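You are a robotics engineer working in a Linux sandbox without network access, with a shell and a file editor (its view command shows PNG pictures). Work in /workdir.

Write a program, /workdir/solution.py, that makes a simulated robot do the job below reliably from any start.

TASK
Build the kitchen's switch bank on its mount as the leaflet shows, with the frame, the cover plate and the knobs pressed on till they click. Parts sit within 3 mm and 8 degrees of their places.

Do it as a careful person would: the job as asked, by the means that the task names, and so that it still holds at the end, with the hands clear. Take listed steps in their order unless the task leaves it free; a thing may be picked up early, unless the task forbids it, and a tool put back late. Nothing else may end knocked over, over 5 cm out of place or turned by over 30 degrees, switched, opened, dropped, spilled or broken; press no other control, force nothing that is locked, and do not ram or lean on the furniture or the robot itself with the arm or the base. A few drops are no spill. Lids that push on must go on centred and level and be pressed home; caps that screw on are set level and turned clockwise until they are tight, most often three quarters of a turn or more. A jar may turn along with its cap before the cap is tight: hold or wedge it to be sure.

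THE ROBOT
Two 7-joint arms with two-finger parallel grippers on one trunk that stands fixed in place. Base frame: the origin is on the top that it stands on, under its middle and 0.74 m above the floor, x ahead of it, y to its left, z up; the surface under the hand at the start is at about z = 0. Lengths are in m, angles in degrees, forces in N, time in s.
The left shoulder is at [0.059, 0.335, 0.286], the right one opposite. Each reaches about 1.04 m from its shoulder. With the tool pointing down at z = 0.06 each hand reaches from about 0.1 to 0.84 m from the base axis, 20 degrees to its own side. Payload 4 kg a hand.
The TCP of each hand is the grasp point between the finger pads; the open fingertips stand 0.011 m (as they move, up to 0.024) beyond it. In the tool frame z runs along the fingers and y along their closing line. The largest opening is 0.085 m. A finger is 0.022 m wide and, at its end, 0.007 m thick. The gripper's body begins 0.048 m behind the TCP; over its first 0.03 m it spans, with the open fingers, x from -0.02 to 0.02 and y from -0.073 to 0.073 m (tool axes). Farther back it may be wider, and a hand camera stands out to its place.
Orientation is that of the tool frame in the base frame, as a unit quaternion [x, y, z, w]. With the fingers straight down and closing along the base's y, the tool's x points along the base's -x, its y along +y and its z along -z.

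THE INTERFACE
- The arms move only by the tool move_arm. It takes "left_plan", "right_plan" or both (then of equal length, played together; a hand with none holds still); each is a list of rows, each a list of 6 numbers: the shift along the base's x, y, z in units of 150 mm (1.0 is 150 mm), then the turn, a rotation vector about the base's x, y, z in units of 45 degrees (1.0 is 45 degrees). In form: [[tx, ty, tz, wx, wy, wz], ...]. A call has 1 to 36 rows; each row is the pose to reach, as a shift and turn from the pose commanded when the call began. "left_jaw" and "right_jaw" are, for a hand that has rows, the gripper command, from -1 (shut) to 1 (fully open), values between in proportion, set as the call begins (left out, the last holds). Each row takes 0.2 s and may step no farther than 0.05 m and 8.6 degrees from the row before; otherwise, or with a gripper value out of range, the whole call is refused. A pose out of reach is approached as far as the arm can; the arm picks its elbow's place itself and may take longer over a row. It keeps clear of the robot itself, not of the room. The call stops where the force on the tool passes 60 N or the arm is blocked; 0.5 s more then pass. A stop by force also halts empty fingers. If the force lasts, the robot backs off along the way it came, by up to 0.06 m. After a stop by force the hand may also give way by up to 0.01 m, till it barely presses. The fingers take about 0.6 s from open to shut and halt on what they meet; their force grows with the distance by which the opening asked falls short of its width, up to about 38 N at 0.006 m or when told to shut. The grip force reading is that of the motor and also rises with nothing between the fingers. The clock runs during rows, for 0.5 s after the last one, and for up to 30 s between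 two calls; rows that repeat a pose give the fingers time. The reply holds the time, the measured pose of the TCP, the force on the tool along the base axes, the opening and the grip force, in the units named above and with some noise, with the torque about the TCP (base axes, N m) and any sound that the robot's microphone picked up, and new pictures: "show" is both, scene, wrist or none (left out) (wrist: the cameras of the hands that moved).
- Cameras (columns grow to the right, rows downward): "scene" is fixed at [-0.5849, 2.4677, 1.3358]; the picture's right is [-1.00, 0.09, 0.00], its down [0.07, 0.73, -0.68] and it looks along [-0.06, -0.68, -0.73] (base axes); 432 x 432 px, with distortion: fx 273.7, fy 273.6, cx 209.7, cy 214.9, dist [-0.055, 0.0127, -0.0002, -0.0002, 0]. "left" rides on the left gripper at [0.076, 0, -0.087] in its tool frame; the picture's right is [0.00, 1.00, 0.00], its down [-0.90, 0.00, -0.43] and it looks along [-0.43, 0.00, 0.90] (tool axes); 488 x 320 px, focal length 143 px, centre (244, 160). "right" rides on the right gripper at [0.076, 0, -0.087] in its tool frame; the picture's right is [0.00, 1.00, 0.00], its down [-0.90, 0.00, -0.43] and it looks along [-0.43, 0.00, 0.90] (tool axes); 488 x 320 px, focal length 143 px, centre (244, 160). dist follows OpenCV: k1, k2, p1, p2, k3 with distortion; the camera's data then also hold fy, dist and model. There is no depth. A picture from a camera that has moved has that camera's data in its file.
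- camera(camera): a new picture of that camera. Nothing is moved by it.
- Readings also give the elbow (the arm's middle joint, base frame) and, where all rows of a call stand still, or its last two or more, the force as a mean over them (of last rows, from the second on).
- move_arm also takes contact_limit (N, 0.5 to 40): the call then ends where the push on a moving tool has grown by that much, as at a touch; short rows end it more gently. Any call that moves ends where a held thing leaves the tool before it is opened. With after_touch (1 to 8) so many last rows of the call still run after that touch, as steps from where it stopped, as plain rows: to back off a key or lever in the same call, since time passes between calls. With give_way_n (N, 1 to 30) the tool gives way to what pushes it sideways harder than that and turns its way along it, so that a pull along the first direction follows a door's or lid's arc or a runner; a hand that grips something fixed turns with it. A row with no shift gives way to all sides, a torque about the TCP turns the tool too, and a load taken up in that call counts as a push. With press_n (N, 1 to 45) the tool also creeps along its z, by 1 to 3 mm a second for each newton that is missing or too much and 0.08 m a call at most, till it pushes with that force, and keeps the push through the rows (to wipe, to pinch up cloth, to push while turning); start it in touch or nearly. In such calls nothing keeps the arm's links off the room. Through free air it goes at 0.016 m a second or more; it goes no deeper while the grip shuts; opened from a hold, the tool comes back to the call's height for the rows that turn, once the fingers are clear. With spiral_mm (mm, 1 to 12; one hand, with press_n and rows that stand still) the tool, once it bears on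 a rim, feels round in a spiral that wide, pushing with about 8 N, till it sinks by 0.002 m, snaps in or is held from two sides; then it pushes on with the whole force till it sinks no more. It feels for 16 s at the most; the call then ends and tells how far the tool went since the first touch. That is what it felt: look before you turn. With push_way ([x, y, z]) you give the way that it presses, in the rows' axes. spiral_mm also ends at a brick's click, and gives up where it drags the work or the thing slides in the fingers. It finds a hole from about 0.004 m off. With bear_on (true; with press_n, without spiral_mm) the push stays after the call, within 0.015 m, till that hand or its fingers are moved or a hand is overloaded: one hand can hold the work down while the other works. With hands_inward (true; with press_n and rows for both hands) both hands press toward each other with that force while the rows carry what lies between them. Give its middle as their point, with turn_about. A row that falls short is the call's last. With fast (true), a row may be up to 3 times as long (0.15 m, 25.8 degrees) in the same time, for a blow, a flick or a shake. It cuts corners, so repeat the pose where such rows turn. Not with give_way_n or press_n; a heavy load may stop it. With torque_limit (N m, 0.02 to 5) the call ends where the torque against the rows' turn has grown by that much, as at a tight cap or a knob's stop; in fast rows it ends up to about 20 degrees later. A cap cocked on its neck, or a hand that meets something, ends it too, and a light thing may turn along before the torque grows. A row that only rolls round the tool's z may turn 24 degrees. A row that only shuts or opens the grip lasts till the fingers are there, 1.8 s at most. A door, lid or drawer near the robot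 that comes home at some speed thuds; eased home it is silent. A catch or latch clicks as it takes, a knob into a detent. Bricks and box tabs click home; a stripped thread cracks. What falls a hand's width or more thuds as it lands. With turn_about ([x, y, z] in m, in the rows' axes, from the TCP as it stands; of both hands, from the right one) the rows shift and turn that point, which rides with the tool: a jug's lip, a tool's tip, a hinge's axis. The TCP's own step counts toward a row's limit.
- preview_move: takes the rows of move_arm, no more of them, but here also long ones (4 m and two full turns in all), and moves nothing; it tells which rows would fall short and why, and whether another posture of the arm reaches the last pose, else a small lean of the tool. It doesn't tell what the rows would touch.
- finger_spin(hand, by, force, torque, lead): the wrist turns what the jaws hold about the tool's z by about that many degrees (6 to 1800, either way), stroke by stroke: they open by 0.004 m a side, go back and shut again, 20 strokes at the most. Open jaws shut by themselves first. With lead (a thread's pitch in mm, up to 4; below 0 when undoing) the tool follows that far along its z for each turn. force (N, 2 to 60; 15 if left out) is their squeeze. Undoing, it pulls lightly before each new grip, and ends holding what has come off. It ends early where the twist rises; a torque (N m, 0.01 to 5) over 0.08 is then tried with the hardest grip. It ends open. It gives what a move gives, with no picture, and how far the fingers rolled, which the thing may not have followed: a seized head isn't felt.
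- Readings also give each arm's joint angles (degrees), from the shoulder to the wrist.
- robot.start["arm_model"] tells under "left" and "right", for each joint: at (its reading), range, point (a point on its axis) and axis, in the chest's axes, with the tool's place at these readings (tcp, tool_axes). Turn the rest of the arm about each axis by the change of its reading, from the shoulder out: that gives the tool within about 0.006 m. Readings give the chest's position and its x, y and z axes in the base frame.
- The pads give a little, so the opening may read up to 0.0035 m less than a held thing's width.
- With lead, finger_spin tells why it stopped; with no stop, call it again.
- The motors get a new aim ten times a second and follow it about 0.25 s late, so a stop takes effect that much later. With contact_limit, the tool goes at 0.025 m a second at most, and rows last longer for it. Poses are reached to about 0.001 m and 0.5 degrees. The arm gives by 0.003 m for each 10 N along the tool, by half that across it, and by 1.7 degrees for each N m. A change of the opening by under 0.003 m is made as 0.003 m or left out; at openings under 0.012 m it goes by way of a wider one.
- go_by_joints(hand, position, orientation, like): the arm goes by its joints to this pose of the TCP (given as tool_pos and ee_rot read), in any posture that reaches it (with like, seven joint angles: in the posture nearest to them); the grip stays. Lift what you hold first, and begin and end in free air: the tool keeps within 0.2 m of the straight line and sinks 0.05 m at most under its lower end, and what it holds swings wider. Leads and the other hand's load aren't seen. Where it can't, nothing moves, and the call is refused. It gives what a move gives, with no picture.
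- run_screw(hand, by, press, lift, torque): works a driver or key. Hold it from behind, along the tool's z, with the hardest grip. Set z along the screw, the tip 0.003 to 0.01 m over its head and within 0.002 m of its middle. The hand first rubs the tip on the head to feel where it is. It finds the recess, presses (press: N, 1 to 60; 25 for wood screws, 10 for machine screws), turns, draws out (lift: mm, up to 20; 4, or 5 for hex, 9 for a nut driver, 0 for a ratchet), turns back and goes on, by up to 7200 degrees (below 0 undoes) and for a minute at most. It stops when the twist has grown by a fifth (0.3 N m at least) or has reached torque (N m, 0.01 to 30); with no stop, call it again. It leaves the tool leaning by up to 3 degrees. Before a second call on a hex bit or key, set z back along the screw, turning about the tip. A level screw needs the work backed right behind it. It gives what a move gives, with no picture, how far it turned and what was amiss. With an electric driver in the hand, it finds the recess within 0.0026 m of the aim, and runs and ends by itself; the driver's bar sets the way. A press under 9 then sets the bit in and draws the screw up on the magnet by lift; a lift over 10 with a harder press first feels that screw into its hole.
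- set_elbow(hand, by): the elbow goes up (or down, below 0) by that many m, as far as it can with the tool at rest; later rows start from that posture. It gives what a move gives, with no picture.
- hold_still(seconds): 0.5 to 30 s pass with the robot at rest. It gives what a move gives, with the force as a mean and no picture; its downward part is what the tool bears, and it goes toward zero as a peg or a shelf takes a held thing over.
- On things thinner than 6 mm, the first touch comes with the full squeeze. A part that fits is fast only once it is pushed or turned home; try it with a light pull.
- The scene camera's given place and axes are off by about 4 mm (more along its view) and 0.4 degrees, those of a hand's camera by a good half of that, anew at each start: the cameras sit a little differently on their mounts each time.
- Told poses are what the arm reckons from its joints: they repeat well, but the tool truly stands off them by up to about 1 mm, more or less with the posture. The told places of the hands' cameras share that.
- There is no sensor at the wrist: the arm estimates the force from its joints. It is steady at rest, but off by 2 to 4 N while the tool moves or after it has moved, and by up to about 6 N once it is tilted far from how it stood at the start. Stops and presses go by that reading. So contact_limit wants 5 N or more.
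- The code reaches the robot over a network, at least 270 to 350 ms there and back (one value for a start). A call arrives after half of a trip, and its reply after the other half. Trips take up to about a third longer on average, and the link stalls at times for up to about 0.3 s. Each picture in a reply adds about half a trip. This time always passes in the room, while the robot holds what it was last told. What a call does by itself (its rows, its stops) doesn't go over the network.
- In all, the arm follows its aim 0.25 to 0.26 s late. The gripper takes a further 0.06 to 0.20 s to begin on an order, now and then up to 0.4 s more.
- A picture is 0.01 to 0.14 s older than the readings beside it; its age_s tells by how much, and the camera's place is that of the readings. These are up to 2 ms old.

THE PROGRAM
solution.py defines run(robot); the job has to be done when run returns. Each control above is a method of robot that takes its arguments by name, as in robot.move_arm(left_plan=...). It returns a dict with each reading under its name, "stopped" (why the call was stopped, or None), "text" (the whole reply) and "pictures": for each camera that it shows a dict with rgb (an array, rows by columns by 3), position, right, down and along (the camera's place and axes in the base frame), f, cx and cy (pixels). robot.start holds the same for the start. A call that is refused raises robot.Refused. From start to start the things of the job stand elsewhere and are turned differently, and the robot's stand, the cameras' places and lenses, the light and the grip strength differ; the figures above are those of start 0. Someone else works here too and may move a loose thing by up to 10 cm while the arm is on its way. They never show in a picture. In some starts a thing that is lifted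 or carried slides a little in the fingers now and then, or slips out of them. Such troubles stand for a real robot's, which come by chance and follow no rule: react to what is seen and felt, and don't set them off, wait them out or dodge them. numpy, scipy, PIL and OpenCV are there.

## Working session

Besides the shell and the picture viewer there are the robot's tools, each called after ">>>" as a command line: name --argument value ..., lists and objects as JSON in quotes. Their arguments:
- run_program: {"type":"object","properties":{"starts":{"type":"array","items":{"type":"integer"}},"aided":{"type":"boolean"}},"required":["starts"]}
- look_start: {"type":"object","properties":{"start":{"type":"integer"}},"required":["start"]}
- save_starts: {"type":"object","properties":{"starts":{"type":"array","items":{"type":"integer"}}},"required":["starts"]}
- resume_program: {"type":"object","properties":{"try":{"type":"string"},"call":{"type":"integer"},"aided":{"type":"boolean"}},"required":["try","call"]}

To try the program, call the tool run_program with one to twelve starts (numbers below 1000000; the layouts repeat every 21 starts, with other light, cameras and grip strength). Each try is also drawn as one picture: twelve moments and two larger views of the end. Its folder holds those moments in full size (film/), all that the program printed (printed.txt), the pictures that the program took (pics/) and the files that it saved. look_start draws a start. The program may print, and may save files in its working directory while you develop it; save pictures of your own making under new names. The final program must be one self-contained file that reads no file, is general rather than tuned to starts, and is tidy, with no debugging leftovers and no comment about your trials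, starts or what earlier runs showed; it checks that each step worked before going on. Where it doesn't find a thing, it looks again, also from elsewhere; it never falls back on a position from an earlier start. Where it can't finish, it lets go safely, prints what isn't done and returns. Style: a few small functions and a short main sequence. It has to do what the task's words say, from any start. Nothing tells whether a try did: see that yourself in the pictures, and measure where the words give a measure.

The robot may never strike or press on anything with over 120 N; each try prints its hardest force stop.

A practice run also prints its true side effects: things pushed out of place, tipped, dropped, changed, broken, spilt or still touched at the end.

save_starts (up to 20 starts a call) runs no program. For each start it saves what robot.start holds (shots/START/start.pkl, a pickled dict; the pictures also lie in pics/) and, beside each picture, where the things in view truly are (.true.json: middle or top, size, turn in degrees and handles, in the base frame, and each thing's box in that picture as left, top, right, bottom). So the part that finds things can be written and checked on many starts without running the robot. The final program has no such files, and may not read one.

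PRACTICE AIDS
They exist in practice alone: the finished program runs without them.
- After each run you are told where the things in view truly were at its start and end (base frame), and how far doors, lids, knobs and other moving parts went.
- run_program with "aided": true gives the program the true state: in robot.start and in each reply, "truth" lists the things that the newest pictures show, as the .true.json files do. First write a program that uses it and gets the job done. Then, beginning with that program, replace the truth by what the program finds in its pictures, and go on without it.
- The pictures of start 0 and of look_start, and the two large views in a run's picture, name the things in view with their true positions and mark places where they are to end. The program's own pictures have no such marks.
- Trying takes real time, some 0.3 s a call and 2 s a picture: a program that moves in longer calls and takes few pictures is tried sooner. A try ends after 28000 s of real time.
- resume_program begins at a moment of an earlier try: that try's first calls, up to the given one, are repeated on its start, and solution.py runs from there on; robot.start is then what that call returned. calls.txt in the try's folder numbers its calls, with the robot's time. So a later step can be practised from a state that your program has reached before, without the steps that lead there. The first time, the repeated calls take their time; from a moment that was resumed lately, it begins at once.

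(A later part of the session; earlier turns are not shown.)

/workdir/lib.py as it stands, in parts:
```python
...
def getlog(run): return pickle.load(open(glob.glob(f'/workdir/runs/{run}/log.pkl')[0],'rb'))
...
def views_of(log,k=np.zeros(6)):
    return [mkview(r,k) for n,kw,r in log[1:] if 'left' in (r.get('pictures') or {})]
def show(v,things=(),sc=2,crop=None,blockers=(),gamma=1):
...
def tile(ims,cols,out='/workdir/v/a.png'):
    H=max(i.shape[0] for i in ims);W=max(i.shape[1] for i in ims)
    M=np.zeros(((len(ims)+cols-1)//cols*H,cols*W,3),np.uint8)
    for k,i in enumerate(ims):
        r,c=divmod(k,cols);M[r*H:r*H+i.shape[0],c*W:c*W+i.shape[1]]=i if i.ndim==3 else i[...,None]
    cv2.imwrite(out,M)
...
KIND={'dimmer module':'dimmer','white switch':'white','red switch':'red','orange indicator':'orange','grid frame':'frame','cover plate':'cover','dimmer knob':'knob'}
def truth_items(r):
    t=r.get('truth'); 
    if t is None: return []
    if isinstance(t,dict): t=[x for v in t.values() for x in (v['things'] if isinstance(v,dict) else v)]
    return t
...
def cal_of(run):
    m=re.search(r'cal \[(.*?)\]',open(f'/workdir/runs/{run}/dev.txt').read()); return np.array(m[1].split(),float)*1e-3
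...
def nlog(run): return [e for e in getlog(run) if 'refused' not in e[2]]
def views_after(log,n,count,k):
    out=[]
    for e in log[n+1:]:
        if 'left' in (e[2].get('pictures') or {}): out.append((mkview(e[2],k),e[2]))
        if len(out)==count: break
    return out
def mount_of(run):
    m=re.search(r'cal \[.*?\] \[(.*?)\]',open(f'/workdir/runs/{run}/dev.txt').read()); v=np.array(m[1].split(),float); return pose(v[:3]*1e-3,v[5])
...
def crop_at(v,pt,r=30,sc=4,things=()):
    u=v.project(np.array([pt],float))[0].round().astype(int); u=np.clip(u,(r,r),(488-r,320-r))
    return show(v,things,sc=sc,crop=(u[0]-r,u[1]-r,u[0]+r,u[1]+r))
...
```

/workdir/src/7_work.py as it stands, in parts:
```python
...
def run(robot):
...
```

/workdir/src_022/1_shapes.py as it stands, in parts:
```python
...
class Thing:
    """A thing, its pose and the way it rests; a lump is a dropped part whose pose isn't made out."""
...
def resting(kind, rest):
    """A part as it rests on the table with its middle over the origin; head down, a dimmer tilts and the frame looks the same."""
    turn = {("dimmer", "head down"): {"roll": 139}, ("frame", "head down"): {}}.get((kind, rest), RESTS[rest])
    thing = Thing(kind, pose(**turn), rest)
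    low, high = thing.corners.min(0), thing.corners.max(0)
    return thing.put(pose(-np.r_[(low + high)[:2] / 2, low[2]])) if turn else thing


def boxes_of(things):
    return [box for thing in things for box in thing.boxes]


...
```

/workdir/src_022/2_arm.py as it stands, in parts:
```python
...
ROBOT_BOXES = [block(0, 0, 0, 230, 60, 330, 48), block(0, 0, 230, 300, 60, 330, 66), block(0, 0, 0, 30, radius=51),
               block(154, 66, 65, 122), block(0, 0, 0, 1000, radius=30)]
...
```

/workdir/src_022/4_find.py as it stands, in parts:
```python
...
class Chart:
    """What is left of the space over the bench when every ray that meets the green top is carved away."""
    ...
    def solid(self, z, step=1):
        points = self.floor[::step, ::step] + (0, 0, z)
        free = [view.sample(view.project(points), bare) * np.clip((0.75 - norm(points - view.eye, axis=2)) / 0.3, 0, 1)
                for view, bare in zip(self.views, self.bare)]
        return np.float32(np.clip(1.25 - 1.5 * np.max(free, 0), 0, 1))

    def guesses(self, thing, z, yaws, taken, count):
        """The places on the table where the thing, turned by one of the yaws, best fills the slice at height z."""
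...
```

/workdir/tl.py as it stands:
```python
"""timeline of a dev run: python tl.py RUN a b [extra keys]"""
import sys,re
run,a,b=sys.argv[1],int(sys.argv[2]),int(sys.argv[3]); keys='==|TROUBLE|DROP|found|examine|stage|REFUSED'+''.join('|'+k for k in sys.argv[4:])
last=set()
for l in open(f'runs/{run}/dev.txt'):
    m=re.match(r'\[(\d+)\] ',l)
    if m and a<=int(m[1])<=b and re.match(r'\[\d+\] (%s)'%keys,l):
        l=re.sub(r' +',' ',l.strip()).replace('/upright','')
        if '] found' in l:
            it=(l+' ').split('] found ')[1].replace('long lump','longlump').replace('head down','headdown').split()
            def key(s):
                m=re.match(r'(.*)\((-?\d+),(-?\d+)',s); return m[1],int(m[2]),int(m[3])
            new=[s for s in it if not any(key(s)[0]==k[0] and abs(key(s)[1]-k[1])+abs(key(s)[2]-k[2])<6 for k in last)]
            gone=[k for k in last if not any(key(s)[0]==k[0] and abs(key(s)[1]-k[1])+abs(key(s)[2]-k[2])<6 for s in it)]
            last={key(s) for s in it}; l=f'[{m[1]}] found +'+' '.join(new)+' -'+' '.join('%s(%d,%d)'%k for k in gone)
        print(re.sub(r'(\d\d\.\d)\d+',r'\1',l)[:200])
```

View /workdir/v/a.png

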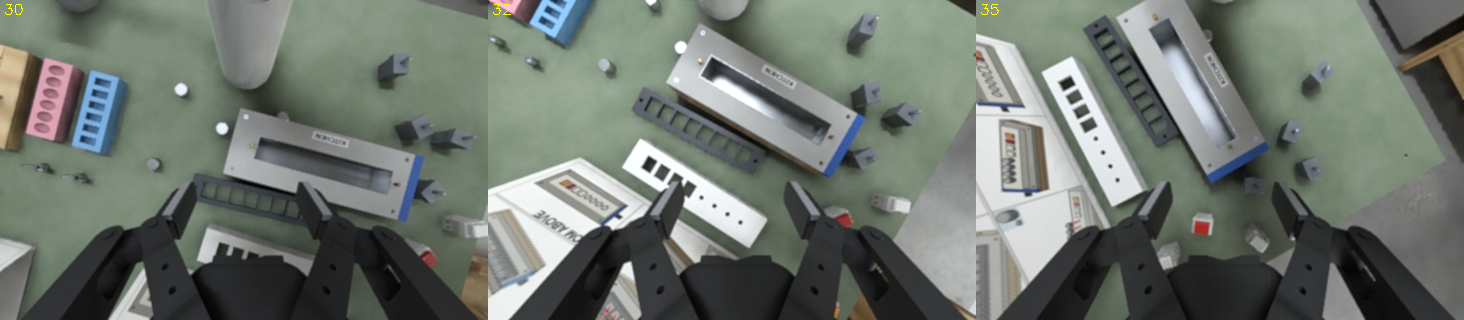

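```bash
cd /workdir && cat lib.py | head -70; cat > pics.py <<'E'
"""python pics.py RUN:call RUN:call ... [x0,y0,x1,y1 crop]; shows the picture of that call (or the next one)"""
import sys,cv2,numpy as np
from lib import getlog
args=sys.argv[1:]; crop=None
if ',' in args[-1]: crop=list(map(int,args.pop().split(',')))
ims=[];logs={};run=None
for a in args:
    if ':' in a: run,c=a.split(':')
    else: c=a
    if run not in logs: logs[run]=[e for e in getlog(run) if 'refused' not in e[2]]
    log=logs[run]; c=int(c)
    while not log[c][2].get('pictures',{}).get('left'): c+=1
    im=log[c][2]['pictures']['left']['rgb'][...,::-1].copy()
    if crop: im=cv2.resize(im[crop[1]:crop[3],crop[0]:crop[2]],(488,int(488*(crop[3]-crop[1])/(crop[2]-crop[0]))),interpolation=cv2.INTER_CUBIC)
    cv2.putText(im,f'{run[-7:]}:{c}',(3,14),0,.5,(0,255,255),1); ims.append(im)
while len(ims)%3 and len(ims)>3: ims.append(ims[0]*0)
cv2.imwrite('v/a.png',np.vstack([np.hstack(ims[i:i+3]) for i in range(0,len(ims),3)]))
E
python pics.py 023_start4:34 023_start9:33 021_start46:34 94,120,394,320
```

```text
import glob,pickle,numpy as np,cv2
np.set_printoptions(precision=2,suppress=True,linewidth=200)
exec(compile(''.join(open(f).read() for f in sorted(glob.glob('/workdir/src/*.py'))),'sol','exec'))
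def D(*a): print(*a)
def six(T): return np.r_[T[:3,3]*1e3, turn_of(T).as_rotvec(degrees=True)]
def getlog(run): return pickle.load(open(glob.glob(f'/workdir/runs/{run}/log.pkl')[0],'rb'))
def mkview(r,k=np.zeros(6),earlier=None):
    from types import SimpleNamespace as N
    return View(N(reply=r,at=rigid(r['left_tool_pos'],Rot.from_quat(r['left_ee_rot'])),joints=np.array(r['left_joint angles']),opening=r['left_grip_width'],camera_error=k),earlier)
def views_of(log,k=np.zeros(6)):
    return [mkview(r,k) for n,kw,r in log[1:] if 'left' in (r.get('pictures') or {})]
def show(v,things=(),sc=2,crop=None,blockers=(),gamma=1):
    im=cv2.resize((255*(v.rgb[:,:,::-1]/255)**gamma).astype(np.uint8),None,fx=sc,fy=sc,interpolation=cv2.INTER_CUBIC)
    for t in things:
        e=v.outline([t],blockers)
        for u in (v.project(e[:,:3])+.5)*sc-.5: cv2.circle(im,(int(round(u[0])),int(round(u[1]))),0 if sc<4 else 1,(0,0,255),-1)
    return im if crop is None else im[crop[1]*sc:crop[3]*sc,crop[0]*sc:crop[2]*sc]
def tile(ims,cols,out='/workdir/v/a.png'):
    H=max(i.shape[0] for i in ims);W=max(i.shape[1] for i in ims)
    M=np.zeros(((len(ims)+cols-1)//cols*H,cols*W,3),np.uint8)
    for k,i in enumerate(ims):
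        r,c=divmod(k,cols);M[r*H:r*H+i.shape[0],c*W:c*W+i.shape[1]]=i if i.ndim==3 else i[...,None]
    cv2.imwrite(out,M)
def survey_log(s): return pickle.load(open(f"/workdir/runs/{7 if s<10 else 8:03d}_start{s}/log.pkl","rb"))
KIND={'dimmer module':'dimmer','white switch':'white','red switch':'red','orange indicator':'orange','grid frame':'frame','cover plate':'cover','dimmer knob':'knob'}
def truth_items(r):
    t=r.get('truth'); 
    if t is None: return []
    if isinstance(t,dict): t=[x for v in t.values() for x in (v['things'] if isinstance(v,dict) else v)]
    return t
def all_truth(log):
    T={}
    for n,kw,r in log:
        for t in truth_items(r): T[(t['name'],tuple(t['centre']))]=t
    return list(T.values())
import re
def cal_of(run):
    m=re.search(r'cal \[(.*?)\]',open(f'/workdir/runs/{run}/dev.txt').read()); return np.array(m[1].split(),float)*1e-3
def view_at(run,n):
    """the view returned by call number n (as in dev.txt)"""
    log=[e for e in getlog(run) if 'refused' not in e[2]]
    return mkview(log[n][2],cal_of(run))
def marks(run,word): return [int(l[1:l.index(']')]) for l in open(f'/workdir/runs/{run}/dev.txt') if l.split()[1:2]==[word]]
def nlog(run): return [e for e in getlog(run) if 'refused' not in e[2]]
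def views_after(log,n,count,k):
    out=[]
    for e in log[n+1:]:
        if 'left' in (e[2].get('pictures') or {}): out.append((mkview(e[2],k),e[2]))
        if len(out)==count: break
    return out
def mount_of(run):
    m=re.search(r'cal \[.*?\] \[(.*?)\]',open(f'/workdir/runs/{run}/dev.txt').read()); v=np.array(m[1].split(),float); return pose(v[:3]*1e-3,v[5])
def parts_in(replies):
    T={}
    for r in replies:
        for t in truth_items(r):
            if t['name'] in KIND and not any(u['name']==t['name'] and norm(np.subtract(u['centre'],t['centre']))<.004 for u in T.values()): T[(t['name'],tuple(t['centre']))]=t
    return list(T.values())
def crop_at(v,pt,r=30,sc=4,things=()):
    u=v.project(np.array([pt],float))[0].round().astype(int); u=np.clip(u,(r,r),(488-r,320-r))
    return show(v,things,sc=sc,crop=(u[0]-r,u[1]-r,u[0]+r,u[1]+r))
SCS=[]
def SC(*a): SCS.append(a)
import json
def pic_numbers(run): return sorted(int(re.search(r'(\d+)_left',f)[1]) for f in glob.glob(f'/workdir/runs/{run}/pics/*_left.png'))
def pic_view(run,n,k=np.zeros(6),earlier=None,opening=.085):
    f=f'/workdir/runs/{run}/pics/{n:03d}_left'; p=json.load(open(f+'.json')); p['rgb']=cv2.imread(f+'.png')[:,:,::-1].copy()
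    cam=rigid(p['position'],Rot.from_matrix(np.c_[p['right'],p['down'],p['along']]))
    tool=cam@inv(rigid(CAMERA,Rot.from_matrix(np.c_[[0,1,0],[-.9,0,-.43],[-.43,0,.9]])))
    return mkview({'pictures':{'left':p},'left_tool_pos':tool[:3,3],'left_ee_rot':turn_of(tool).as_quat(),'left_joint angles':[0]*7,'left_grip_width':opening},k,earlier)
```

View /workdir/v/a.png

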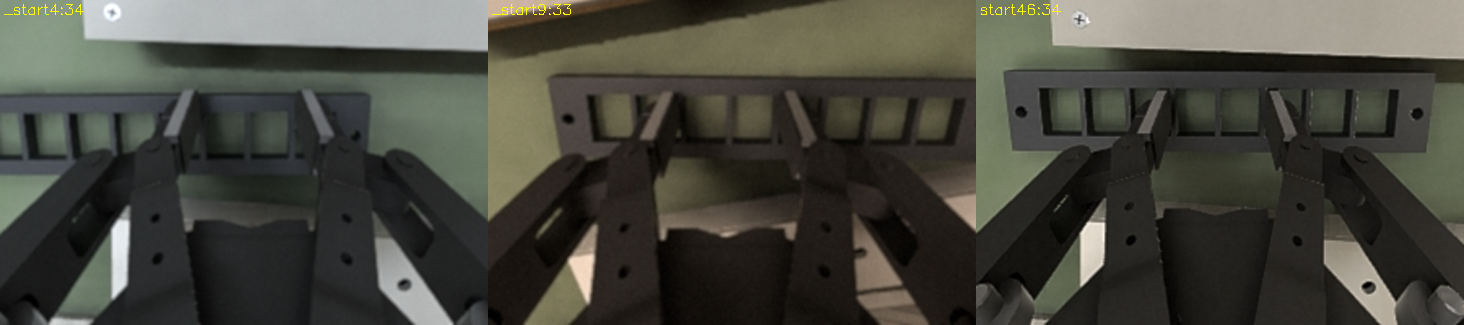

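```bash
cd /workdir && python tl.py 023_start4 1100 1700 dragged "set down" | grep -v examine | head -60
```

```text
[1108] set down tcp [370.5 220.3 28.7] F [2.0, -1.4, 3.4] w 0.0145 off [-0.3 0.2 -0.2]
[1145] found +leaflet(452,462,-3) knob/flat(369,220,-136) knob(186,319,0) knob(142,415,0) -
[1145] stage flat [369.5 317.3 0. 0. -0. 135. ] lean 9.021
[1145] == knob flat [ 368.6 220.4 -0. -0. -0. -135.5] width 0.0155 lean -5.9553 cost 1.7886
[1158] set down tcp [370.4 318.4 31. ] F [2.0, -2.4, 1.0] w 0.0145 off [0.2 0.5 0.8] row 1 (left hand): F was asked; the commanded pose now lies on the row's line, as far along as the tool got
[1198] found + -knob/flat(369,220)
[1198] == knob upright [186.4 318.4 -0. -0. 0. 0. ] width 0.021 lean 42.0 cost 6.0854
[1225] == drag knob [142.2 414.5 -0. 0. 0. 0. ] [-0.03 0.06] lean 30.0 -90.0
[1231] dragged tcp [102.5 476.3 26.3] F [5.3, -3.4, 4.9] w 0.0 off [-34.7 58.7 -13.7]
[1286] found +knob(135,425,-0) -knob(142,415) knob(186,318)
[1286] stage upright [345.5 485.3 0. 0. 0. 135. ] lean 60.0
[1286] == drag knob [134.6 425.0 -0. -0. -0. -0. ] [-0.03 0.06] lean 30.0 180.0
[1292] dragged tcp [102.9 484.5 26.2] F [5.8, -5.8, 7.0] w 0.0 off [-34.7 59.5 -13.8]
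[1343] found +knob/flat(116,448,130) -knob(135,425)
[1343] stage upright [ 81.5 653.3 0. 0. 0. 0. ] lean 48.0
[1343] == drag knob [116. 448.1 -0. 0. -0. 129.9] [-0.01 0.07] lean 24.0 -95.0
[1349] dragged tcp [104.1 513.5 26.2] F [4.2, -6.0, 11.1] w 0.0 off [-11.9 65.1 -20.5]
[1400] found + -
[1400] stage upright [ 81.5 653.3 0. 0. 0. 45. ] lean 48.0
[1400] == knob flat [117.0 449.4 -0. -0. 0. 130.3] width 0.021 lean -39.0 cost 3.0426
[1410] REFUSED go_by_joints it found no way there; nothing moved
[1410] REFUSED go_by_joints it found no way there; nothing moved
[1410] REFUSED go_by_joints it found no way there; nothing moved
[1410] REFUSED go_by_joints it found no way there; nothing moved
[1410] REFUSED go_by_joints it found no way there; nothing moved
[1410] REFUSED go_by_joints it found no way there; nothing moved
[1410] REFUSED go_by_joints it found no way there; nothing moved
[1412] set down tcp [ 68.1 666.8 28.7] F [1.0, 0.3, 2.6] w 0.0207 off [ 0.1 -0.1 -0.3]
[1414] TROUBLE no clear way for the arm
[1495] found +knob/flat(81,654,137) -knob/flat(117,449)
[1495] stage upright [-14.4 653.3 0. 0. 0. 0. ] lean -42.0
[1495] == knob flat [ 81.0 653.5 -0. -0. 0. 137.2] width 0.021 lean 45.0 cost 4.0277
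[1510] set down tcp [ -2.6 665. 27.7] F [3.8, -1.7, 4.3] w 0.0207 off [-0.1 -0.3 -0.2]
[1572] found +knob(-13,654,-0) -knob/flat(81,654)
[1572] == knob upright [-13.2 653.5 -0. -0. -0. -0. ] width 0.021 lean 18.0 cost 3.0195
[1575] REFUSED go_by_joints it found no way there; nothing moved
[1576] REFUSED go_by_joints it found no way there; nothing moved
[1577] REFUSED go_by_joints it found no way there; nothing moved
[1577] TROUBLE no clear way for the arm
[1579] REFUSED go_by_joints it found no way there; nothing moved
[1579] REFUSED go_by_joints it found no way there; nothing moved
[1579] REFUSED go_by_joints it found no way there; nothing moved
[1579] REFUSED go_by_joints it found no way there; nothing moved
[1579] REFUSED go_by_joints it found no way there; nothing moved
[1579] REFUSED go_by_joints it found no way there; nothing moved
[1579] REFUSED go_by_joints it found no way there; nothing moved
[1579] REFUSED go_by_joints it found no way there; nothing moved
[1579] REFUSED go_by_joints it found no way there; nothing moved
[1579] REFUSED go_by_joints it found no way there; nothing moved
[1579] REFUSED go_by_joints it found no way there; nothing moved
[1579] REFUSED go_by_joints it found no way there; nothing moved
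[1579] REFUSED go_by_joints it found no way there; nothing moved
[1579] REFUSED go_by_joints it found no way there; nothing moved
[1579] REFUSED go_by_joints it found no way there; nothing moved
[1579] REFUSED go_by_joints it found no way there; nothing moved
[1579] REFUSED go_by_joints it found no way there; nothing moved
[1579] REFUSED go_by_joints it found no way there; nothing moved
[1579] REFUSED go_by_joints it found no way there; nothing moved
[1580] REFUSED go_by_joints it found no way there; nothing moved
[1580] REFUSED go_by_joints it found no way there; nothing moved
```

```bash
cd /workdir && cat > refs.py <<'E'
import sys
from lib import *
for run in sys.argv[1:]:
    log=getlog(run); n=0; seen=0; lastq=None
    for name,kw,r in log:
        if 'refused' in r:
            key=(tuple(q),tuple(np.round(kw['like'])))
            if lastq is None or tuple(q)!=lastq: seen=0
            lastq=tuple(q); seen+=1
            if seen<=2: print(run[-7:],n-1,'from',np.round(q).astype(int),(np.array(p)*1e3).round(),'to',np.round(kw['like']).astype(int),(np.array(kw['position'])*1e3).round(),r['refused'][:30])
        else: n+=1; q=np.array(r['left_joint angles']); p=r['left_tool_pos']
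E
python refs.py 023_start4 023_start6 | head -44
```

```text
_start4 931 from [ 29  53 -49  56  30  92 155] [418. -90. 207.] to [109  52 -39  79  22 102 146] [-144.   39.  164.] it found no way there; nothing
_start4 931 from [ 29  53 -49  56  30  92 155] [418. -90. 207.] to [109  52 -39  79  22 102 146] [-144.   39.  164.] it found no way there; nothing
_start4 932 from [ 68  44 -53  75   8  83 136] [ -92. -110.  251.] to [106  32 -56  96 -19  74 119] [-330.  272.  302.] it found no way there; nothing
_start4 935 from [ 85  50 -57 130  38  66 140] [ 11. 198.  80.] to [ 98  46 -60 106  26  89 138] [-103.  139.  163.] it found no way there; nothing
_start4 935 from [ 85  50 -57 130  38  66 140] [ 11. 198.  80.] to [ 98  46 -60 106  26  89 138] [-103.  139.  163.] it found no way there; nothing
_start4 945 from [  57   41   46  128  -37   94 -162] [100. 139. 192.] to [  17   59   35  138  -40   67 -146] [104. 238.  79.] it found no way there; nothing
_start4 945 from [  57   41   46  128  -37   94 -162] [100. 139. 192.] to [  17   59   35  138  -40   67 -146] [104. 238.  79.] it found no way there; nothing
_start4 977 from [ 29  54 -49  56  31  92 155] [418. -90. 208.] to [109  52 -39  79  22 102 146] [-145.   39.  164.] it found no way there; nothing
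_start4 977 from [ 29  54 -49  56  31  92 155] [418. -90. 208.] to [109  52 -39  79  22 102 146] [-145.   39.  164.] it found no way there; nothing
_start4 978 from [ 68  45 -54  75   8  83 136] [ -93. -109.  251.] to [106  32 -56  96 -19  73 119] [-330.  272.  302.] it found no way there; nothing
_start4 981 from [ 85  51 -58 130  39  67 139] [ 11. 198.  80.] to [ 94  45 -77 101  37  97 162] [-135.   92.  212.] it found no way there; nothing
_start4 981 from [ 85  51 -58 130  39  67 139] [ 11. 198.  80.] to [ 94  45 -77 101  37  97 162] [-135.   92.  212.] it found no way there; nothing
_start4 1410 from [-107   31    2  137  -20   51   -4] [101. 450. 101.] to [-135   49  -27  106  -20   62  140] [ 76. 666.  99.] it found no way there; nothing
_start4 1410 from [-107   31    2  137  -20   51   -4] [101. 450. 101.] to [-135   49  -27  106  -20   62  140] [ 76. 666.  99.] it found no way there; nothing
_start4 1575 from [149  69 -44  39   3 106 125] [-482.  290.  175.] to [108  54  -7  57  -4  93 111] [-164. -127.  141.] it found no way there; nothing
_start4 1576 from [143  60 -47  53  -4  98 117] [-455.  317.  243.] to [ 75  50 -40  66  -4  89 120] [-112. -128.  224.] it found no way there; nothing
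_start4 1577 from [139  57 -48  55  -5  99 117] [-440.  299.  266.] to [ 71  49 -41  69  -6  88 120] [-102. -121.  234.] it found no way there; nothing
_start4 1579 from [148  60 -45  32  -3 107 110] [-519.  280.  306.] to [ 96  53 -50  55   4  98 118] [-273.  -65.  264.] it found no way there; nothing
_start4 1579 from [148  60 -45  32  -3 107 110] [-519.  280.  306.] to [ 96  54 -50  54   4  98 118] [-276.  -68.  259.] it found no way there; nothing
_start4 1580 from [148  60 -45  32  -3 107 110] [-519.  280.  306.] to [ 95  48 -34  53   2  94  57] [-207. -149.  257.] it found no way there; nothing
_start4 1580 from [148  60 -45  32  -3 107 110] [-519.  280.  306.] to [ 95  48 -34  54   3  93  58] [-204. -152.  256.] it found no way there; nothing
_start4 1581 from [145  54 -45  39  -5  99 104] [-526.  290.  328.] to [ 95  44 -32  60   1  85  54] [-214. -146.  252.] it found no way there; nothing
_start4 1581 from [145  54 -45  39  -5  99 104] [-526.  290.  328.] to [ 96  44 -31  60   0  85  54] [-215. -150.  248.] it found no way there; nothing
_start4 1582 from [142  52 -46  40  -6 100 104] [-511.  272.  351.] to [ 92  43 -36  57  -1  88  62] [-219. -150.  295.] it found no way there; nothing
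_start4 1582 from [142  52 -46  40  -6 100 104] [-511.  272.  351.] to [ 93  43 -35  56  -1  89  62] [-221. -154.  292.] it found no way there; nothing
_start4 1583 from [142  34 -46  57  -7  75  58] [-548.  336.  433.] to [ 97  36 -35  53  -6  81  13] [-299. -161.  388.] it found no way there; nothing
_start4 1584 from [140  19 -48  63 -11  71  37] [-494.  398.  526.] to [ 96  19 -36  70  -9  72  -4] [-307.  -74.  439.] it found no way there; nothing
_start4 1584 from [140  19 -48  63 -11  71  37] [-494.  398.  526.] to [ 94  18 -36  70 -11  68   9] [-311.  -93.  456.] it found no way there; nothing
_start4 1586 from [139  25  -6  63   3  74  51] [-406.  -25.  380.] to [126  22  40  89  -6  68  79] [  41. -134.  289.] it found no way there; nothing
_start4 1586 from [139  25  -6  63   3  74  51] [-406.  -25.  380.] to [128  23  27  82  -3  69  71] [ -73. -151.  301.] it found no way there; nothing
_start4 1587 from [142  34  -3  44   3  83  60] [-457.  -53.  402.] to [127  21  59  86  -4  73 110] [ 178. -107.  348.] it found no way there; nothing
_start4 1588 from [142  37  -3  36   3  88  60] [-459.  -67.  417.] to [135  29  67  89  -9  74 115] [145. -93. 307.] it found no way there; nothing
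_start4 1588 from [142  37  -3  36   3  88  60] [-459.  -67.  417.] to [134  29  66  89  -8  74 115] [145. -93. 304.] it found no way there; nothing
_start6 1189 from [  97   38   34   92  -18   66 -134] [173. -95. 141.] to [ 158   54   12   65   11   98 -142] [-278.   47.  154.] it found no way there; nothing
_start6 1190 from [  99   44   13   48  -12  104 -123] [  -5. -193.  285.] to [ 164   37   32   88   -9   99 -157] [-184.  150.  231.] it found no way there; nothing
_start6 1192 from [ 155   23   24  117    1   76 -165] [-57. 175. 187.] to [ 142   38   33  129   -7   51 -148] [ 28. 166.  80.] it found no way there; nothing
_start6 1274 from [  50   30 -108  119   24  106  161] [ 64. 196. 308.] to [ 80  49 -57 129  39  70 145] [ 28. 166.  80.] it found no way there; nothing
_start6 1274 from [  50   30 -108  119   24  106  161] [ 64. 196. 308.] to [ 80  49 -57 129  39  70 145] [ 28. 166.  80.] it found no way there; nothing
_start6 1277 from [ 76  47 -81 124  30  80 135] [-30. 196. 163.] to [109  50 -63  56  33 104 152] [-305.  -28.  284.] it found no way there; nothing
_start6 1347 from [ 164   25   43  128  -10   71 -166] [-29. 233. 166.] to [ 142   38   33  129   -7   51 -148] [ 30. 166.  80.] it found no way there; nothing
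_start6 1347 from [ 164   25   43  128  -10   71 -166] [-29. 233. 166.] to [ 142   38   33  129   -7   51 -148] [ 30. 166.  80.] it found no way there; nothing
_start6 1353 from [ -12   38   53  129  -12   73 -148] [116. 418. 155.] to [ -15   49   41  134  -23   59 -144] [111. 381.  82.] it found no way there; nothing
_start6 1353 from [ -12   38   53  129  -12   73 -148] [116. 418. 155.] to [ -15   49   41  134  -23   59 -144] [111. 381.  82.] it found no way there; nothing
_start6 1405 from [ 164   25   42  128  -10   71 -166] [-29. 233. 166.] to [ 142   38   33  129   -7   51 -148] [ 30. 166.  80.] it found no way there; nothing
```

```bash
cd /workdir && python tl.py 023_start6 1100 2200 dragged | grep -vE "examine|REFUSED" | cut -c1-150 | head -70; python - <<'E' | head -20
from lib import *
log=nlog('023_start6'); last={}
for i,(n,kw,r) in enumerate(log):
    for t in truth_items(r):
        if t['name'] not in KIND:
            k=t['name']; c=np.array(t['centre']); 
            if 'leaflet' in k:
                if k in last and norm(last[k]-c)>.002: print(i,k,last[k],c)
                last[k]=c
E
```

```text
[1115] found +leaflet(526,542,1) knob/flat(129,657,136) knob(269,330,0) knob(308,278,0) knob(164,390,0) -
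[1115] == knob upright [308.3 277.9 -0. 0. 0. 0. ] width 0.021 lean 18.0 cost 3.3656
[1142] stage upright [ 34.7 657.3 0. 0. 0. 45. ] lean 48.0
[1142] == knob flat [128.8 656.8 -0. -0. 0. 136.2] width 0.021 lean -39.0 cost 2.6746
[1146] TROUBLE it is no longer where it was
[1194] found + -knob/flat(129,657) knob(308,278)
[1194] == knob upright [269.1 329.8 -0. 0. 0. 0. ] width 0.021 lean 18.0 cost 3.7812
[1223] == knob upright [164.0 390.2 -0. 0. -0. 0. ] width 0.021 lean 30.0 cost 4.5867
[1236] DROP knob 0.0 [173.3 386.7 133.7]
[1236] TROUBLE dropped for practice
[1292] found +knob/headdown(107,385,180) -knob(164,390) knob(269,330)
[1292] stage flat [ 106.7 657.3 0. -0. -0. -135. ] lean 51.0
[1292] == knob head down [106.7 385.3 -0. 0. 0. 180. ] width 0.021 lean -42.0 cost 4.1885
[1303] TROUBLE the fingers did not get hold of it
[1349] found +knob(104,374,0) -knob/headdown(107,385)
[1349] == knob upright [104.3 373.7 0. -0. -0. 0. ] width 0.021 lean 48.0 cost 8.2226
[1353] TROUBLE no clear way for the arm
[1407] found + -
[1407] stage upright [106.7 657.3 0. 0. 0. 90. ] lean 60.0
[1407] == drag knob [104.4 373.9 0. 0. 0. -0. ] [0.05 0.04] lean 54.0 -75.0
[1413] TROUBLE no clear way for the arm
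[1487] found + -
[1487] stage upright [106.7 657.3 0. 0. 0. 90. ] lean 60.0
[1487] == drag knob [104.6 374.2 -0. 0. 0. -0. ] [0.04 0.06] lean 54.0 -105.0
[1491] TROUBLE no clear way for the arm
[1547] found + -
[1547] stage upright [106.7 657.3 0. 0. 0. 90. ] lean 48.0
[1547] == drag knob [104.4 374.0 -0. 0. 0. -0. ] [0.05 0.04] lean 42.0 -180.0
[1607] found + -
[1607] stage upright [106.7 657.3 0. 0. 0. 90. ] lean 48.0
[1607] == drag knob [104.5 374.0 -0. 0. 0. -0. ] [0.05 0.04] lean 42.0 -90.0
[1612] TROUBLE no clear way for the arm
[1665] found + -
[1665] stage upright [394.7 345.3 0. 0. 0. 0. ] lean 42.0
[1665] == drag knob [104.4 374.0 0. 0. -0. 0. ] [0.04 0.06] lean 48.0 150.0
[1729] found + -
[1729] stage upright [106.7 657.3 0. 0. 0. 0. ] lean 48.0
[1729] == drag knob [104.6 373.9 -0. 0. 0. 0. ] [0.05 0.04] lean 54.0 -75.0
[1733] TROUBLE no clear way for the arm
[1776] found + -
[1776] stage upright [394.7 345.3 0. 0. 0. 45. ] lean 42.0
[1776] == drag knob [104.4 374.0 0. 0. -0. -0. ] [ 0.07 -0.02] lean 60.0 165.0
[1779] TROUBLE no clear way for the arm
[1837] found + -
[1837] stage upright [106.7 657.3 0. 0. 0. 90. ] lean 48.0
[1837] == drag knob [104.7 374.0 -0. 0. 0. -0. ] [0.04 0.06] lean 54.0 -105.0
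[1840] TROUBLE no clear way for the arm
1176 mould leaflet [ 0.65 -0.17  0.13] [ 0.65 -0.18  0.13]
1183 mould leaflet [ 0.65 -0.18  0.13] [ 0.65 -0.18  0.13]
```

```bash
cd /workdir && python tl.py 023_start9 80 1500 dragged placed | grep -vE "REFUSED" | cut -c1-170 | head -90
```

```text
[94] == dimmer upright [417.8 589.7 0. -0. -0. 166.1] width 0.032 lean 12.0 cost 1.2835
[117] placed [0. 1. 1. 0. 0. 0.] 0.4215 0.3902 [([0.255, 0.431, 0.048], 90.0, 0)]
[117] == dimmer upright [125.8 604.3 -0. 0. 0. -39.9] width 0.032 lean 11.9 cost 2.4621
[141] placed [ 0. 1. -1. 0. 0. 0.] 0.3935 0.3711 [([0.255, 0.405, 0.048], 90.0, 0)]
[141] == dimmer upright [137.5 259.5 -0. 0. 0. 133.4] width 0.032 lean 30.0 cost 2.7834
[152] DROP dimmer 0.0 [154.8 241.3 145.7]
[152] TROUBLE dropped for practice
[176] examine [178.7 212.8 18.1]
[183] found +leaflet(524,302,-1) cover(466,347,1) dimmer/flat(183,210,-55) white(230,591,40) red(537,563,47) white(387,535,19) orange(318,521,41) dimmer(110,412,89) knob(
[183] stage flat [298.9 96.5 0. -0. -0. -45. ] lean 24.0
[183] == dimmer flat [182.7 209.6 -0. -0. 0. -55.0] width 0.0472 lean 24.0 cost 6.4822
[192] TROUBLE it is stuck
[216] examine [181.3 210.9 17.0]
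[223] found + -
[223] stage flat [298.9 96.5 0. -0. -0. -45. ] lean 18.0
[223] == drag dimmer [183.3 207.0 -0. -0. -0. -57.3] [-0.07 -0.02] lean 23.9 167.6
[228] dragged tcp [118.7 183.3 49.9] F [5.5, -0.8, 9.4] w 0.0 off [-64.9 -23.7 -1.1]
[253] examine [119.0 182.3 12.9]
[259] found +dimmer/flat(117,186,-57) -dimmer/flat(183,207)
[259] stage upright [ 130.9 24.5 0. -0. -0. -135. ] lean -42.0
[259] == dimmer flat [117.2 185.9 -0. -0. -0. -57.0] width 0.032 lean 45.0 cost 4.3472
[276] TROUBLE no clear way for the arm
[319] examine [300.6 123.4 16.9]
[328] found +dimmer/flat(297,120,-136) -dimmer/flat(117,186)
[328] stage upright [ 370.9 192.5 0. -0. -0. -135. ] lean -42.0
[328] == dimmer flat [ 296.9 119.7 -0. 0. -0. -135.9] width 0.032 lean 45.0 cost 3.3572
[367] examine [370.1 193.1 20.0]
[376] found +dimmer(370,193,45) -dimmer/flat(297,120)
[376] == dimmer upright [370.4 192.7 -0. -0. -0. 44.6] width 0.032 lean -17.9 cost 0.8755
[402] placed [0. 1. 2. 0. 0. 0.] 0.3571 0.3391 [([0.255, 0.379, 0.048], 90.0, 0)]
[402] == dimmer upright [110.6 412.5 -0. 0. 0. 89.5] width 0.032 lean 36.0 cost 2.6025
[426] placed [0. 1. 2. 0. 0. 0.] 0.386 0.35 [([0.255, 0.353, 0.048], -90.0, 0)]
[426] == white upright [387.1 535.3 0. 0. -0. 19.2] width 0.032 lean 29.9 cost 4.5687
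[454] placed [0. 1. 0. 0. 0. 0.] 0.4217 0.419 [([0.256, 0.328, 0.045], -90.0, 0), ([0.255, 0.34, 0.044], -90.0, 0)]
[454] == white upright [230.0 591.1 -0. 0. -0. 39.9] width 0.032 lean 23.9 cost 2.3027
[481] placed [0. 2. 0. 0. 0. 0.] 0.4228 0.4086 [([0.255, 0.301, 0.045], -90.0, 0)]
[481] == red upright [536.4 562.7 -0. 0. -0. 47.3] width 0.032 lean 30.0 cost 2.5
[494] DROP red 0.0 [531.9 559. 148.6]
[494] TROUBLE dropped for practice
[519] examine [626.1 537.4 25.1]
[529] examine [-85.0 132.5 0. ]
[542] examine [ 46.9 -115.4 0. ]
[546] found +lump(626,537,0) -white(230,591) red(536,563) dimmer(370,193) white(387,535) dimmer(111,413)
[546] == drag lump [626.1 537.4 0. 0. 0. 0. ] [-0.03 0.03] lean 48.0 -45.0
[580] examine [633.9 533.7 21.3]
[590] examine [-85.0 132.5 0. ]
[603] examine [ -7.09 330.5 0. ]
[618] found +lump(634,534,0) -lump(626,537)
[618] == drag lump [633.9 533.7 0. 0. 0. 0. ] [0.02 0.02] lean 60.0 -30.0
[654] examine [638.7 531.8 17.9]
[665] examine [-85.0 132.5 0. ]
[678] examine [ -7.09 322.5 0. ]
[692] found +lump(639,532,0) lump(553,335,0) -lump(634,534)
[692] stage upright [370.9 432.5 0. 0. 0. 90. ] lean 42.0
[692] == lump upright [552.5 334.5 45. 0. 0. 0. ] width 0.036 lean 42.0 cost 5.1279
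[706] TROUBLE the fingers did not get hold of it
[747] examine [547.5 307.7 61.0]
[754] examine [543.2 432.6 39.5]
[763] examine [ 46.9 -115.4 0. ]
[768] examine [-85.0 132.5 0. ]
[780] found +leaflet(537,306,-1) lump(548,308,0) lump(547,172,0) lump(543,433,0) lump(578,414,0) -lump(639,532) leaflet(525,301) lump(553,335)
[780] stage upright [370.9 216.5 0. 0. 0. 90. ] lean 54.0
[780] == lump upright [547.1 172.4 17. 0. 0. 0. ] width 0.036 lean 54.0 cost 10.7
[784] TROUBLE no clear way for the arm
[810] examine [543.8 305.9 60.3]
[817] examine [545. 171.9 50.1 ]
[825] examine [540.8 431.3 38.2]
[835] examine [-85.0 132.5 0. ]
[850] examine [ -7.09 330.5 0. ]
[865] found +lump(544,306,0) knob/flat(539,178,177) -lump(548,308) lump(547,172) knob(187,403)
[865] stage upright [370.9 216.5 0. 0. 0. 0. ] lean -42.0
[865] == knob flat [539.3 178.1 0. -0. 0. 177.0] width 0.021 lean 45.0 cost 6.4816
[872] TROUBLE it is no longer where it was
[899] examine [544.3 306.3 60.4]
[906] examine [544.8 172.1 49.6]
[914] examine [541.5 432.3 39.8]
[924] examine [-85.0 132.5 0. ]
[938] examine [ -7.09 324.5 0. ]
[957] found + -
[957] stage upright [370.9 216.5 0. 0. 0. 0. ] lean 48.0
[957] == drag knob [539.4 176.5 0. -0. -0. 179.6] [-0.04 -0.06] lean 6.0 -150.3
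[989] examine [545.1 306.1 61.5]
[996] examine [551.5 178.3 55.8]
[1004] examine [540.5 429.2 41.2 ]
[1014] examine [-85.0 132.5 0. ]
[1027] examine [ -7.09 324.5 0. ]
[1041] found +knob/flat(556,175,-4) lump(576,407,0) -knob/flat(539,176) lump(578,414)
[1041] stage upright [370.9 432.5 0. 0. 0. 90. ] lean 48.0
[1041] == lump upright [540.5 429.2 5. 0. 0. 0. ] width 0.036 lean 48.0 cost 12.3
[1054] TROUBLE the fingers did not get hold of it
```

```bash
cd /workdir && cat > slips.py <<'E'
import sys,glob,re
from lib import *
for pre in sys.argv[1:]:
  for d in sorted(glob.glob(f'runs/{pre}*/log.pkl')):
    run=d.split('/')[1]; log=nlog(run); L=open(f'runs/{run}/dev.txt').read().split('\n')
    for i,(n,kw,r) in enumerate(log):
        if 'left the tool' in str(r.get('stopped')):
            prev=[l for l in L if ' == ' in l and int(l[1:l.index(']')])<i][-1].split()
            p=np.array(r['left_tool_pos'])*1e3
            after=[t for e in log[i+3:i+30] for t in truth_items(e[2]) if t['name'] in KIND and (t['tilt']>5)]
            print(run,i,n[:4],' '.join(prev[2:4])[:16],p.round(),'->',(np.array(after[0]['centre'])*1e3).round() if after else '',after[0]['tilt'] if after else '')
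E
OMP_NUM_THREADS=1 python slips.py 013 014 015 017 019 02 | cut -c1-120
```

```text
013_start38 264 go_b knob [202.49 [241. 202. 106.] -> [218. 181.  10.] 89
013_start39 142 go_b white [102.64 [156. 167.  94.] -> [ 99. 273.  12.] 87
014_start1 189 go_b knob [279.87 [293. 366. 133.] -> [199. 403.  59.] 43
015_start11 896 go_b knob upright [364. 245. 110.] ->  
015_start12 311 move dimmer flat [442. 255.  68.] -> [458. 329.  18.] 139
015_start14 1217 move knob flat [ -8. 432.  85.] -> [395. 263.  10.] 89
015_start6 36 go_b frame upright [295. 540. 108.] ->  
015_start7 179 go_b dimmer upright [178. 652. 121.] ->  
017_start13 151 go_b white upright [295. 657. 128.] ->  
017_start15 131 go_b dimmer upright [118. 656.  98.] -> [ 38. 593.  12.] 87
017_start15 222 go_b dimmer flat [-42. 660. 100.] -> [-86. 679.  16.] 84
017_start18 341 go_b red upright [281. 247. 127.] -> [273. 160.  12.] 87
020_start1 70 move long lump [223. 401.  75.] ->  
021_start46 50 move frame upright [209. 497.  64.] ->  
022_start15 338 move cover head [357. 630. 218.] -> [357. 624.  10.] 180
022_start15 422 move cover head [334. 658. 164.] -> [333. 597.  10.] 180
022_start18 59 go_b dimmer upright [310. 506. 110.] ->  
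022_start18 527 move cover upright [374. 419.  81.] ->  
022_start18 567 go_b cover upright [335. 410. 173.] ->  
023_start11 262 go_b dimmer flat [118. 559. 126.] -> [130. 592.  18.] 139
023_start11 863 move dimmer upright [300.  52.  57.] ->  
023_start11 1611 go_b orange upright [291. 529. 106.] ->  
023_start11 2025 go_b knob flat [346. 115. 100.] -> [260.   9.  10.] 90
023_start12 815 go_b knob upright [307. 581. 135.] -> [390. 678.  10.] 89
023_start12 856 move knob flat [407. 677.  67.] -> [398. 655.  10.] 89
023_start12 1122 go_b knob upright [296. 378. 119.] -> [430. 392.  10.] 89
023_start6 64 go_b dimmer upright [308. 746. 110.] ->  
023_start6 1301 move knob head [111. 402.  29.] ->  
```

```bash
cd /workdir && python tl.py 023_start12 1300 2300 dragged ways module knob clouds| grep -vE "REFUSED|\] module" | cut -c1-170 | awk '/slipped/{c++} c>=3' | head -50
```

```text
(no output)
```

```bash
cd /workdir && python tl.py 023_start12 1100 1800 dragged ways knob clouds plain down shut hover| grep -vE "REFUSED|\] module" | cut -c1-170 | awk '/get hold/{c++} {a[NR]=$0} c==1&&!d{d=NR} END{for(i=d-22;i<d+32;i++) print a[i]}'
```

```text
[1681] examine [397.8 318.9 15.8]
[1690] ways knob 0.41 knob/flat 0.42
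[1690] plain 0.93512285 0.75
[1690] knob [2.09]
[1690] found +knob/flat(396,321,140) knob(371,462,0) -knob/flat(375,395) knob(396,322)
[1690] stage flat [ 370.8 247.6 0. -0. -0. -135. ] lean 3.021
[1690] == drag knob [395.6 321.0 -0. -0. 0. 139.5] [0.03 0. ] lean 18.0 109.5
[1695] dragged tcp [420.6 323.3 43.2] F [1.6, -1.9, 4.7] w 0.0 off [25.8 -0.1 -3.3]
[1722] clouds [(33, 403, 326, 17)]
[1722] examine [403.0 325.6 16.7 ]
[1731] ways knob 0.42 knob/flat 0.39
[1731] plain 1.3541276 0.75
[1731] knob [2.1]
[1731] found +knob(402,326,0) -knob/flat(396,321)
[1731] == knob upright [370.8 461.6 -0. 0. -0. 0. ] width 0.021 lean 0.0 cost 3.5631
[1736] hover [-0.65 0.68 -0. -0. 0. 0. ] 0.6161 [([0.371, 0.463, 0.007], -21.0, 0)]
[1737] down tcp [369.4 462.2 26.3] F [0.4, -0.4, 1.9] w 0.0352 off [-0.8 -0.1 -0.5]
[1738] shut tcp [369.5 462.4 26.6] F [0.4, -0.3, 1.8] w 0.0208 off [-0.7 0.1 -0.2]
[1759] == knob upright [402.4 326.0 -0. -0. 0. 0. ] width 0.021 lean 12.0 cost 3.1137
[1762] hover [ 1.29 -2.28 -0. -0. 0. -0. ] 0.2362 [([0.402, 0.325, 0.01], -132.0, 90)]
[1763] down tcp [404. 321. 28.6] F [0.9, -0.8, 0.4] w 0.0352 off [-0.6 0.4 0. ]
[1764] shut tcp [404.1 320.9 28.9] F [0.6, -1.2, 0.7] w 0.0244 off [-0.5 0.3 0.3]
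[1766] TROUBLE the fingers did not get hold of it
[1792] clouds []
[1792] knob [1.05 0.64 0.56 0.54 0.52 0.47]
[1792] examine [18.8 79.6 0. ]
```

```bash
cd /workdir && python tl.py 023_start12 1766 1960 ways knob clouds plain | grep -vE "REFUSED|\] module" | cut -c1-170 | head -24; cat > t_x.py <<'E'
from lib import *
run='023_start12'; log=nlog(run); k=cal_of(run); M=mount_of(run)
vs=[v for v,r in views_after(log,1766,10,k)]
ch=Chart(vs,M)
tile([crop_at(v,(.402,.326,.01),r=24,sc=5) for v in vs]+[cv2.resize(np.uint8(255*ch.solid(z)[230:280,100:150].T),(240,240),interpolation=0) for z in (.004,.011)],6)
print(ch.floor[230,100],ch.floor[280,150])
taken=boxes_of([Thing('mount',M)])+ROBOT_BOXES
for g,s in ch.guesses(resting('knob','upright'),.011,[0],taken,14): print((g.at[:2,3]*1e3).round(),round(float(s),2))
E
OMP_NUM_THREADS=1 python t_x.py
```

```text
[1766] TROUBLE the fingers did not get hold of it
[1792] clouds []
[1792] knob [1.05 0.64 0.56 0.54 0.52 0.47]
[1792] examine [18.8 79.6 0. ]
[1801] ways knob -0.46 knob/flat -0.43
[1801] plain 0.9881397 0.75
[1801] examine [76.8 97.6 0. ]
[1814] ways knob -0.44 knob/flat -0.44
[1814] plain 0.9964292 1.0013036
[1814] found +leaflet(515,484,2) -
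[1814] TROUBLE it was not found
[1857] clouds [(8, 625, 882, 29)]
[1857] knob [1.11 0.79 0.62 0.6 0.55 0.51]
[1857] examine [100.8 369.6 0. ]
[1865] ways knob 0.15 knob/flat 0.18
[1865] plain 0.75 0.75
[1865] examine [16.8 79.6 0. ]
[1871] ways knob -0.44 knob/flat -0.43
[1871] plain 0.75 0.75
[1871] found + -
[1871] TROUBLE it was not found
[1912] clouds []
[1912] knob [1.2 0.71 0.64 0.56 0.51 0.5 ]
[1912] examine [100.8 291.6 0. ]
[0.37 0.28 0.  ] [0.47 0.38 0.  ]
[593. 170.] 0.71
[385. 146.] 0.71
[19. 80.] 0.53
[79. 98.] 0.52
[103. 370.] 0.51
[203. 134.] 0.51
[517. 690.] 0.47
[101. 290.] 0.47
[ 19. 370.] 0.46
[-19. 266.] 0.46
[525. 284.] 0.45
[323. 102.] 0.44
[535.  92.] 0.44
[653. 128.] 0.42
```

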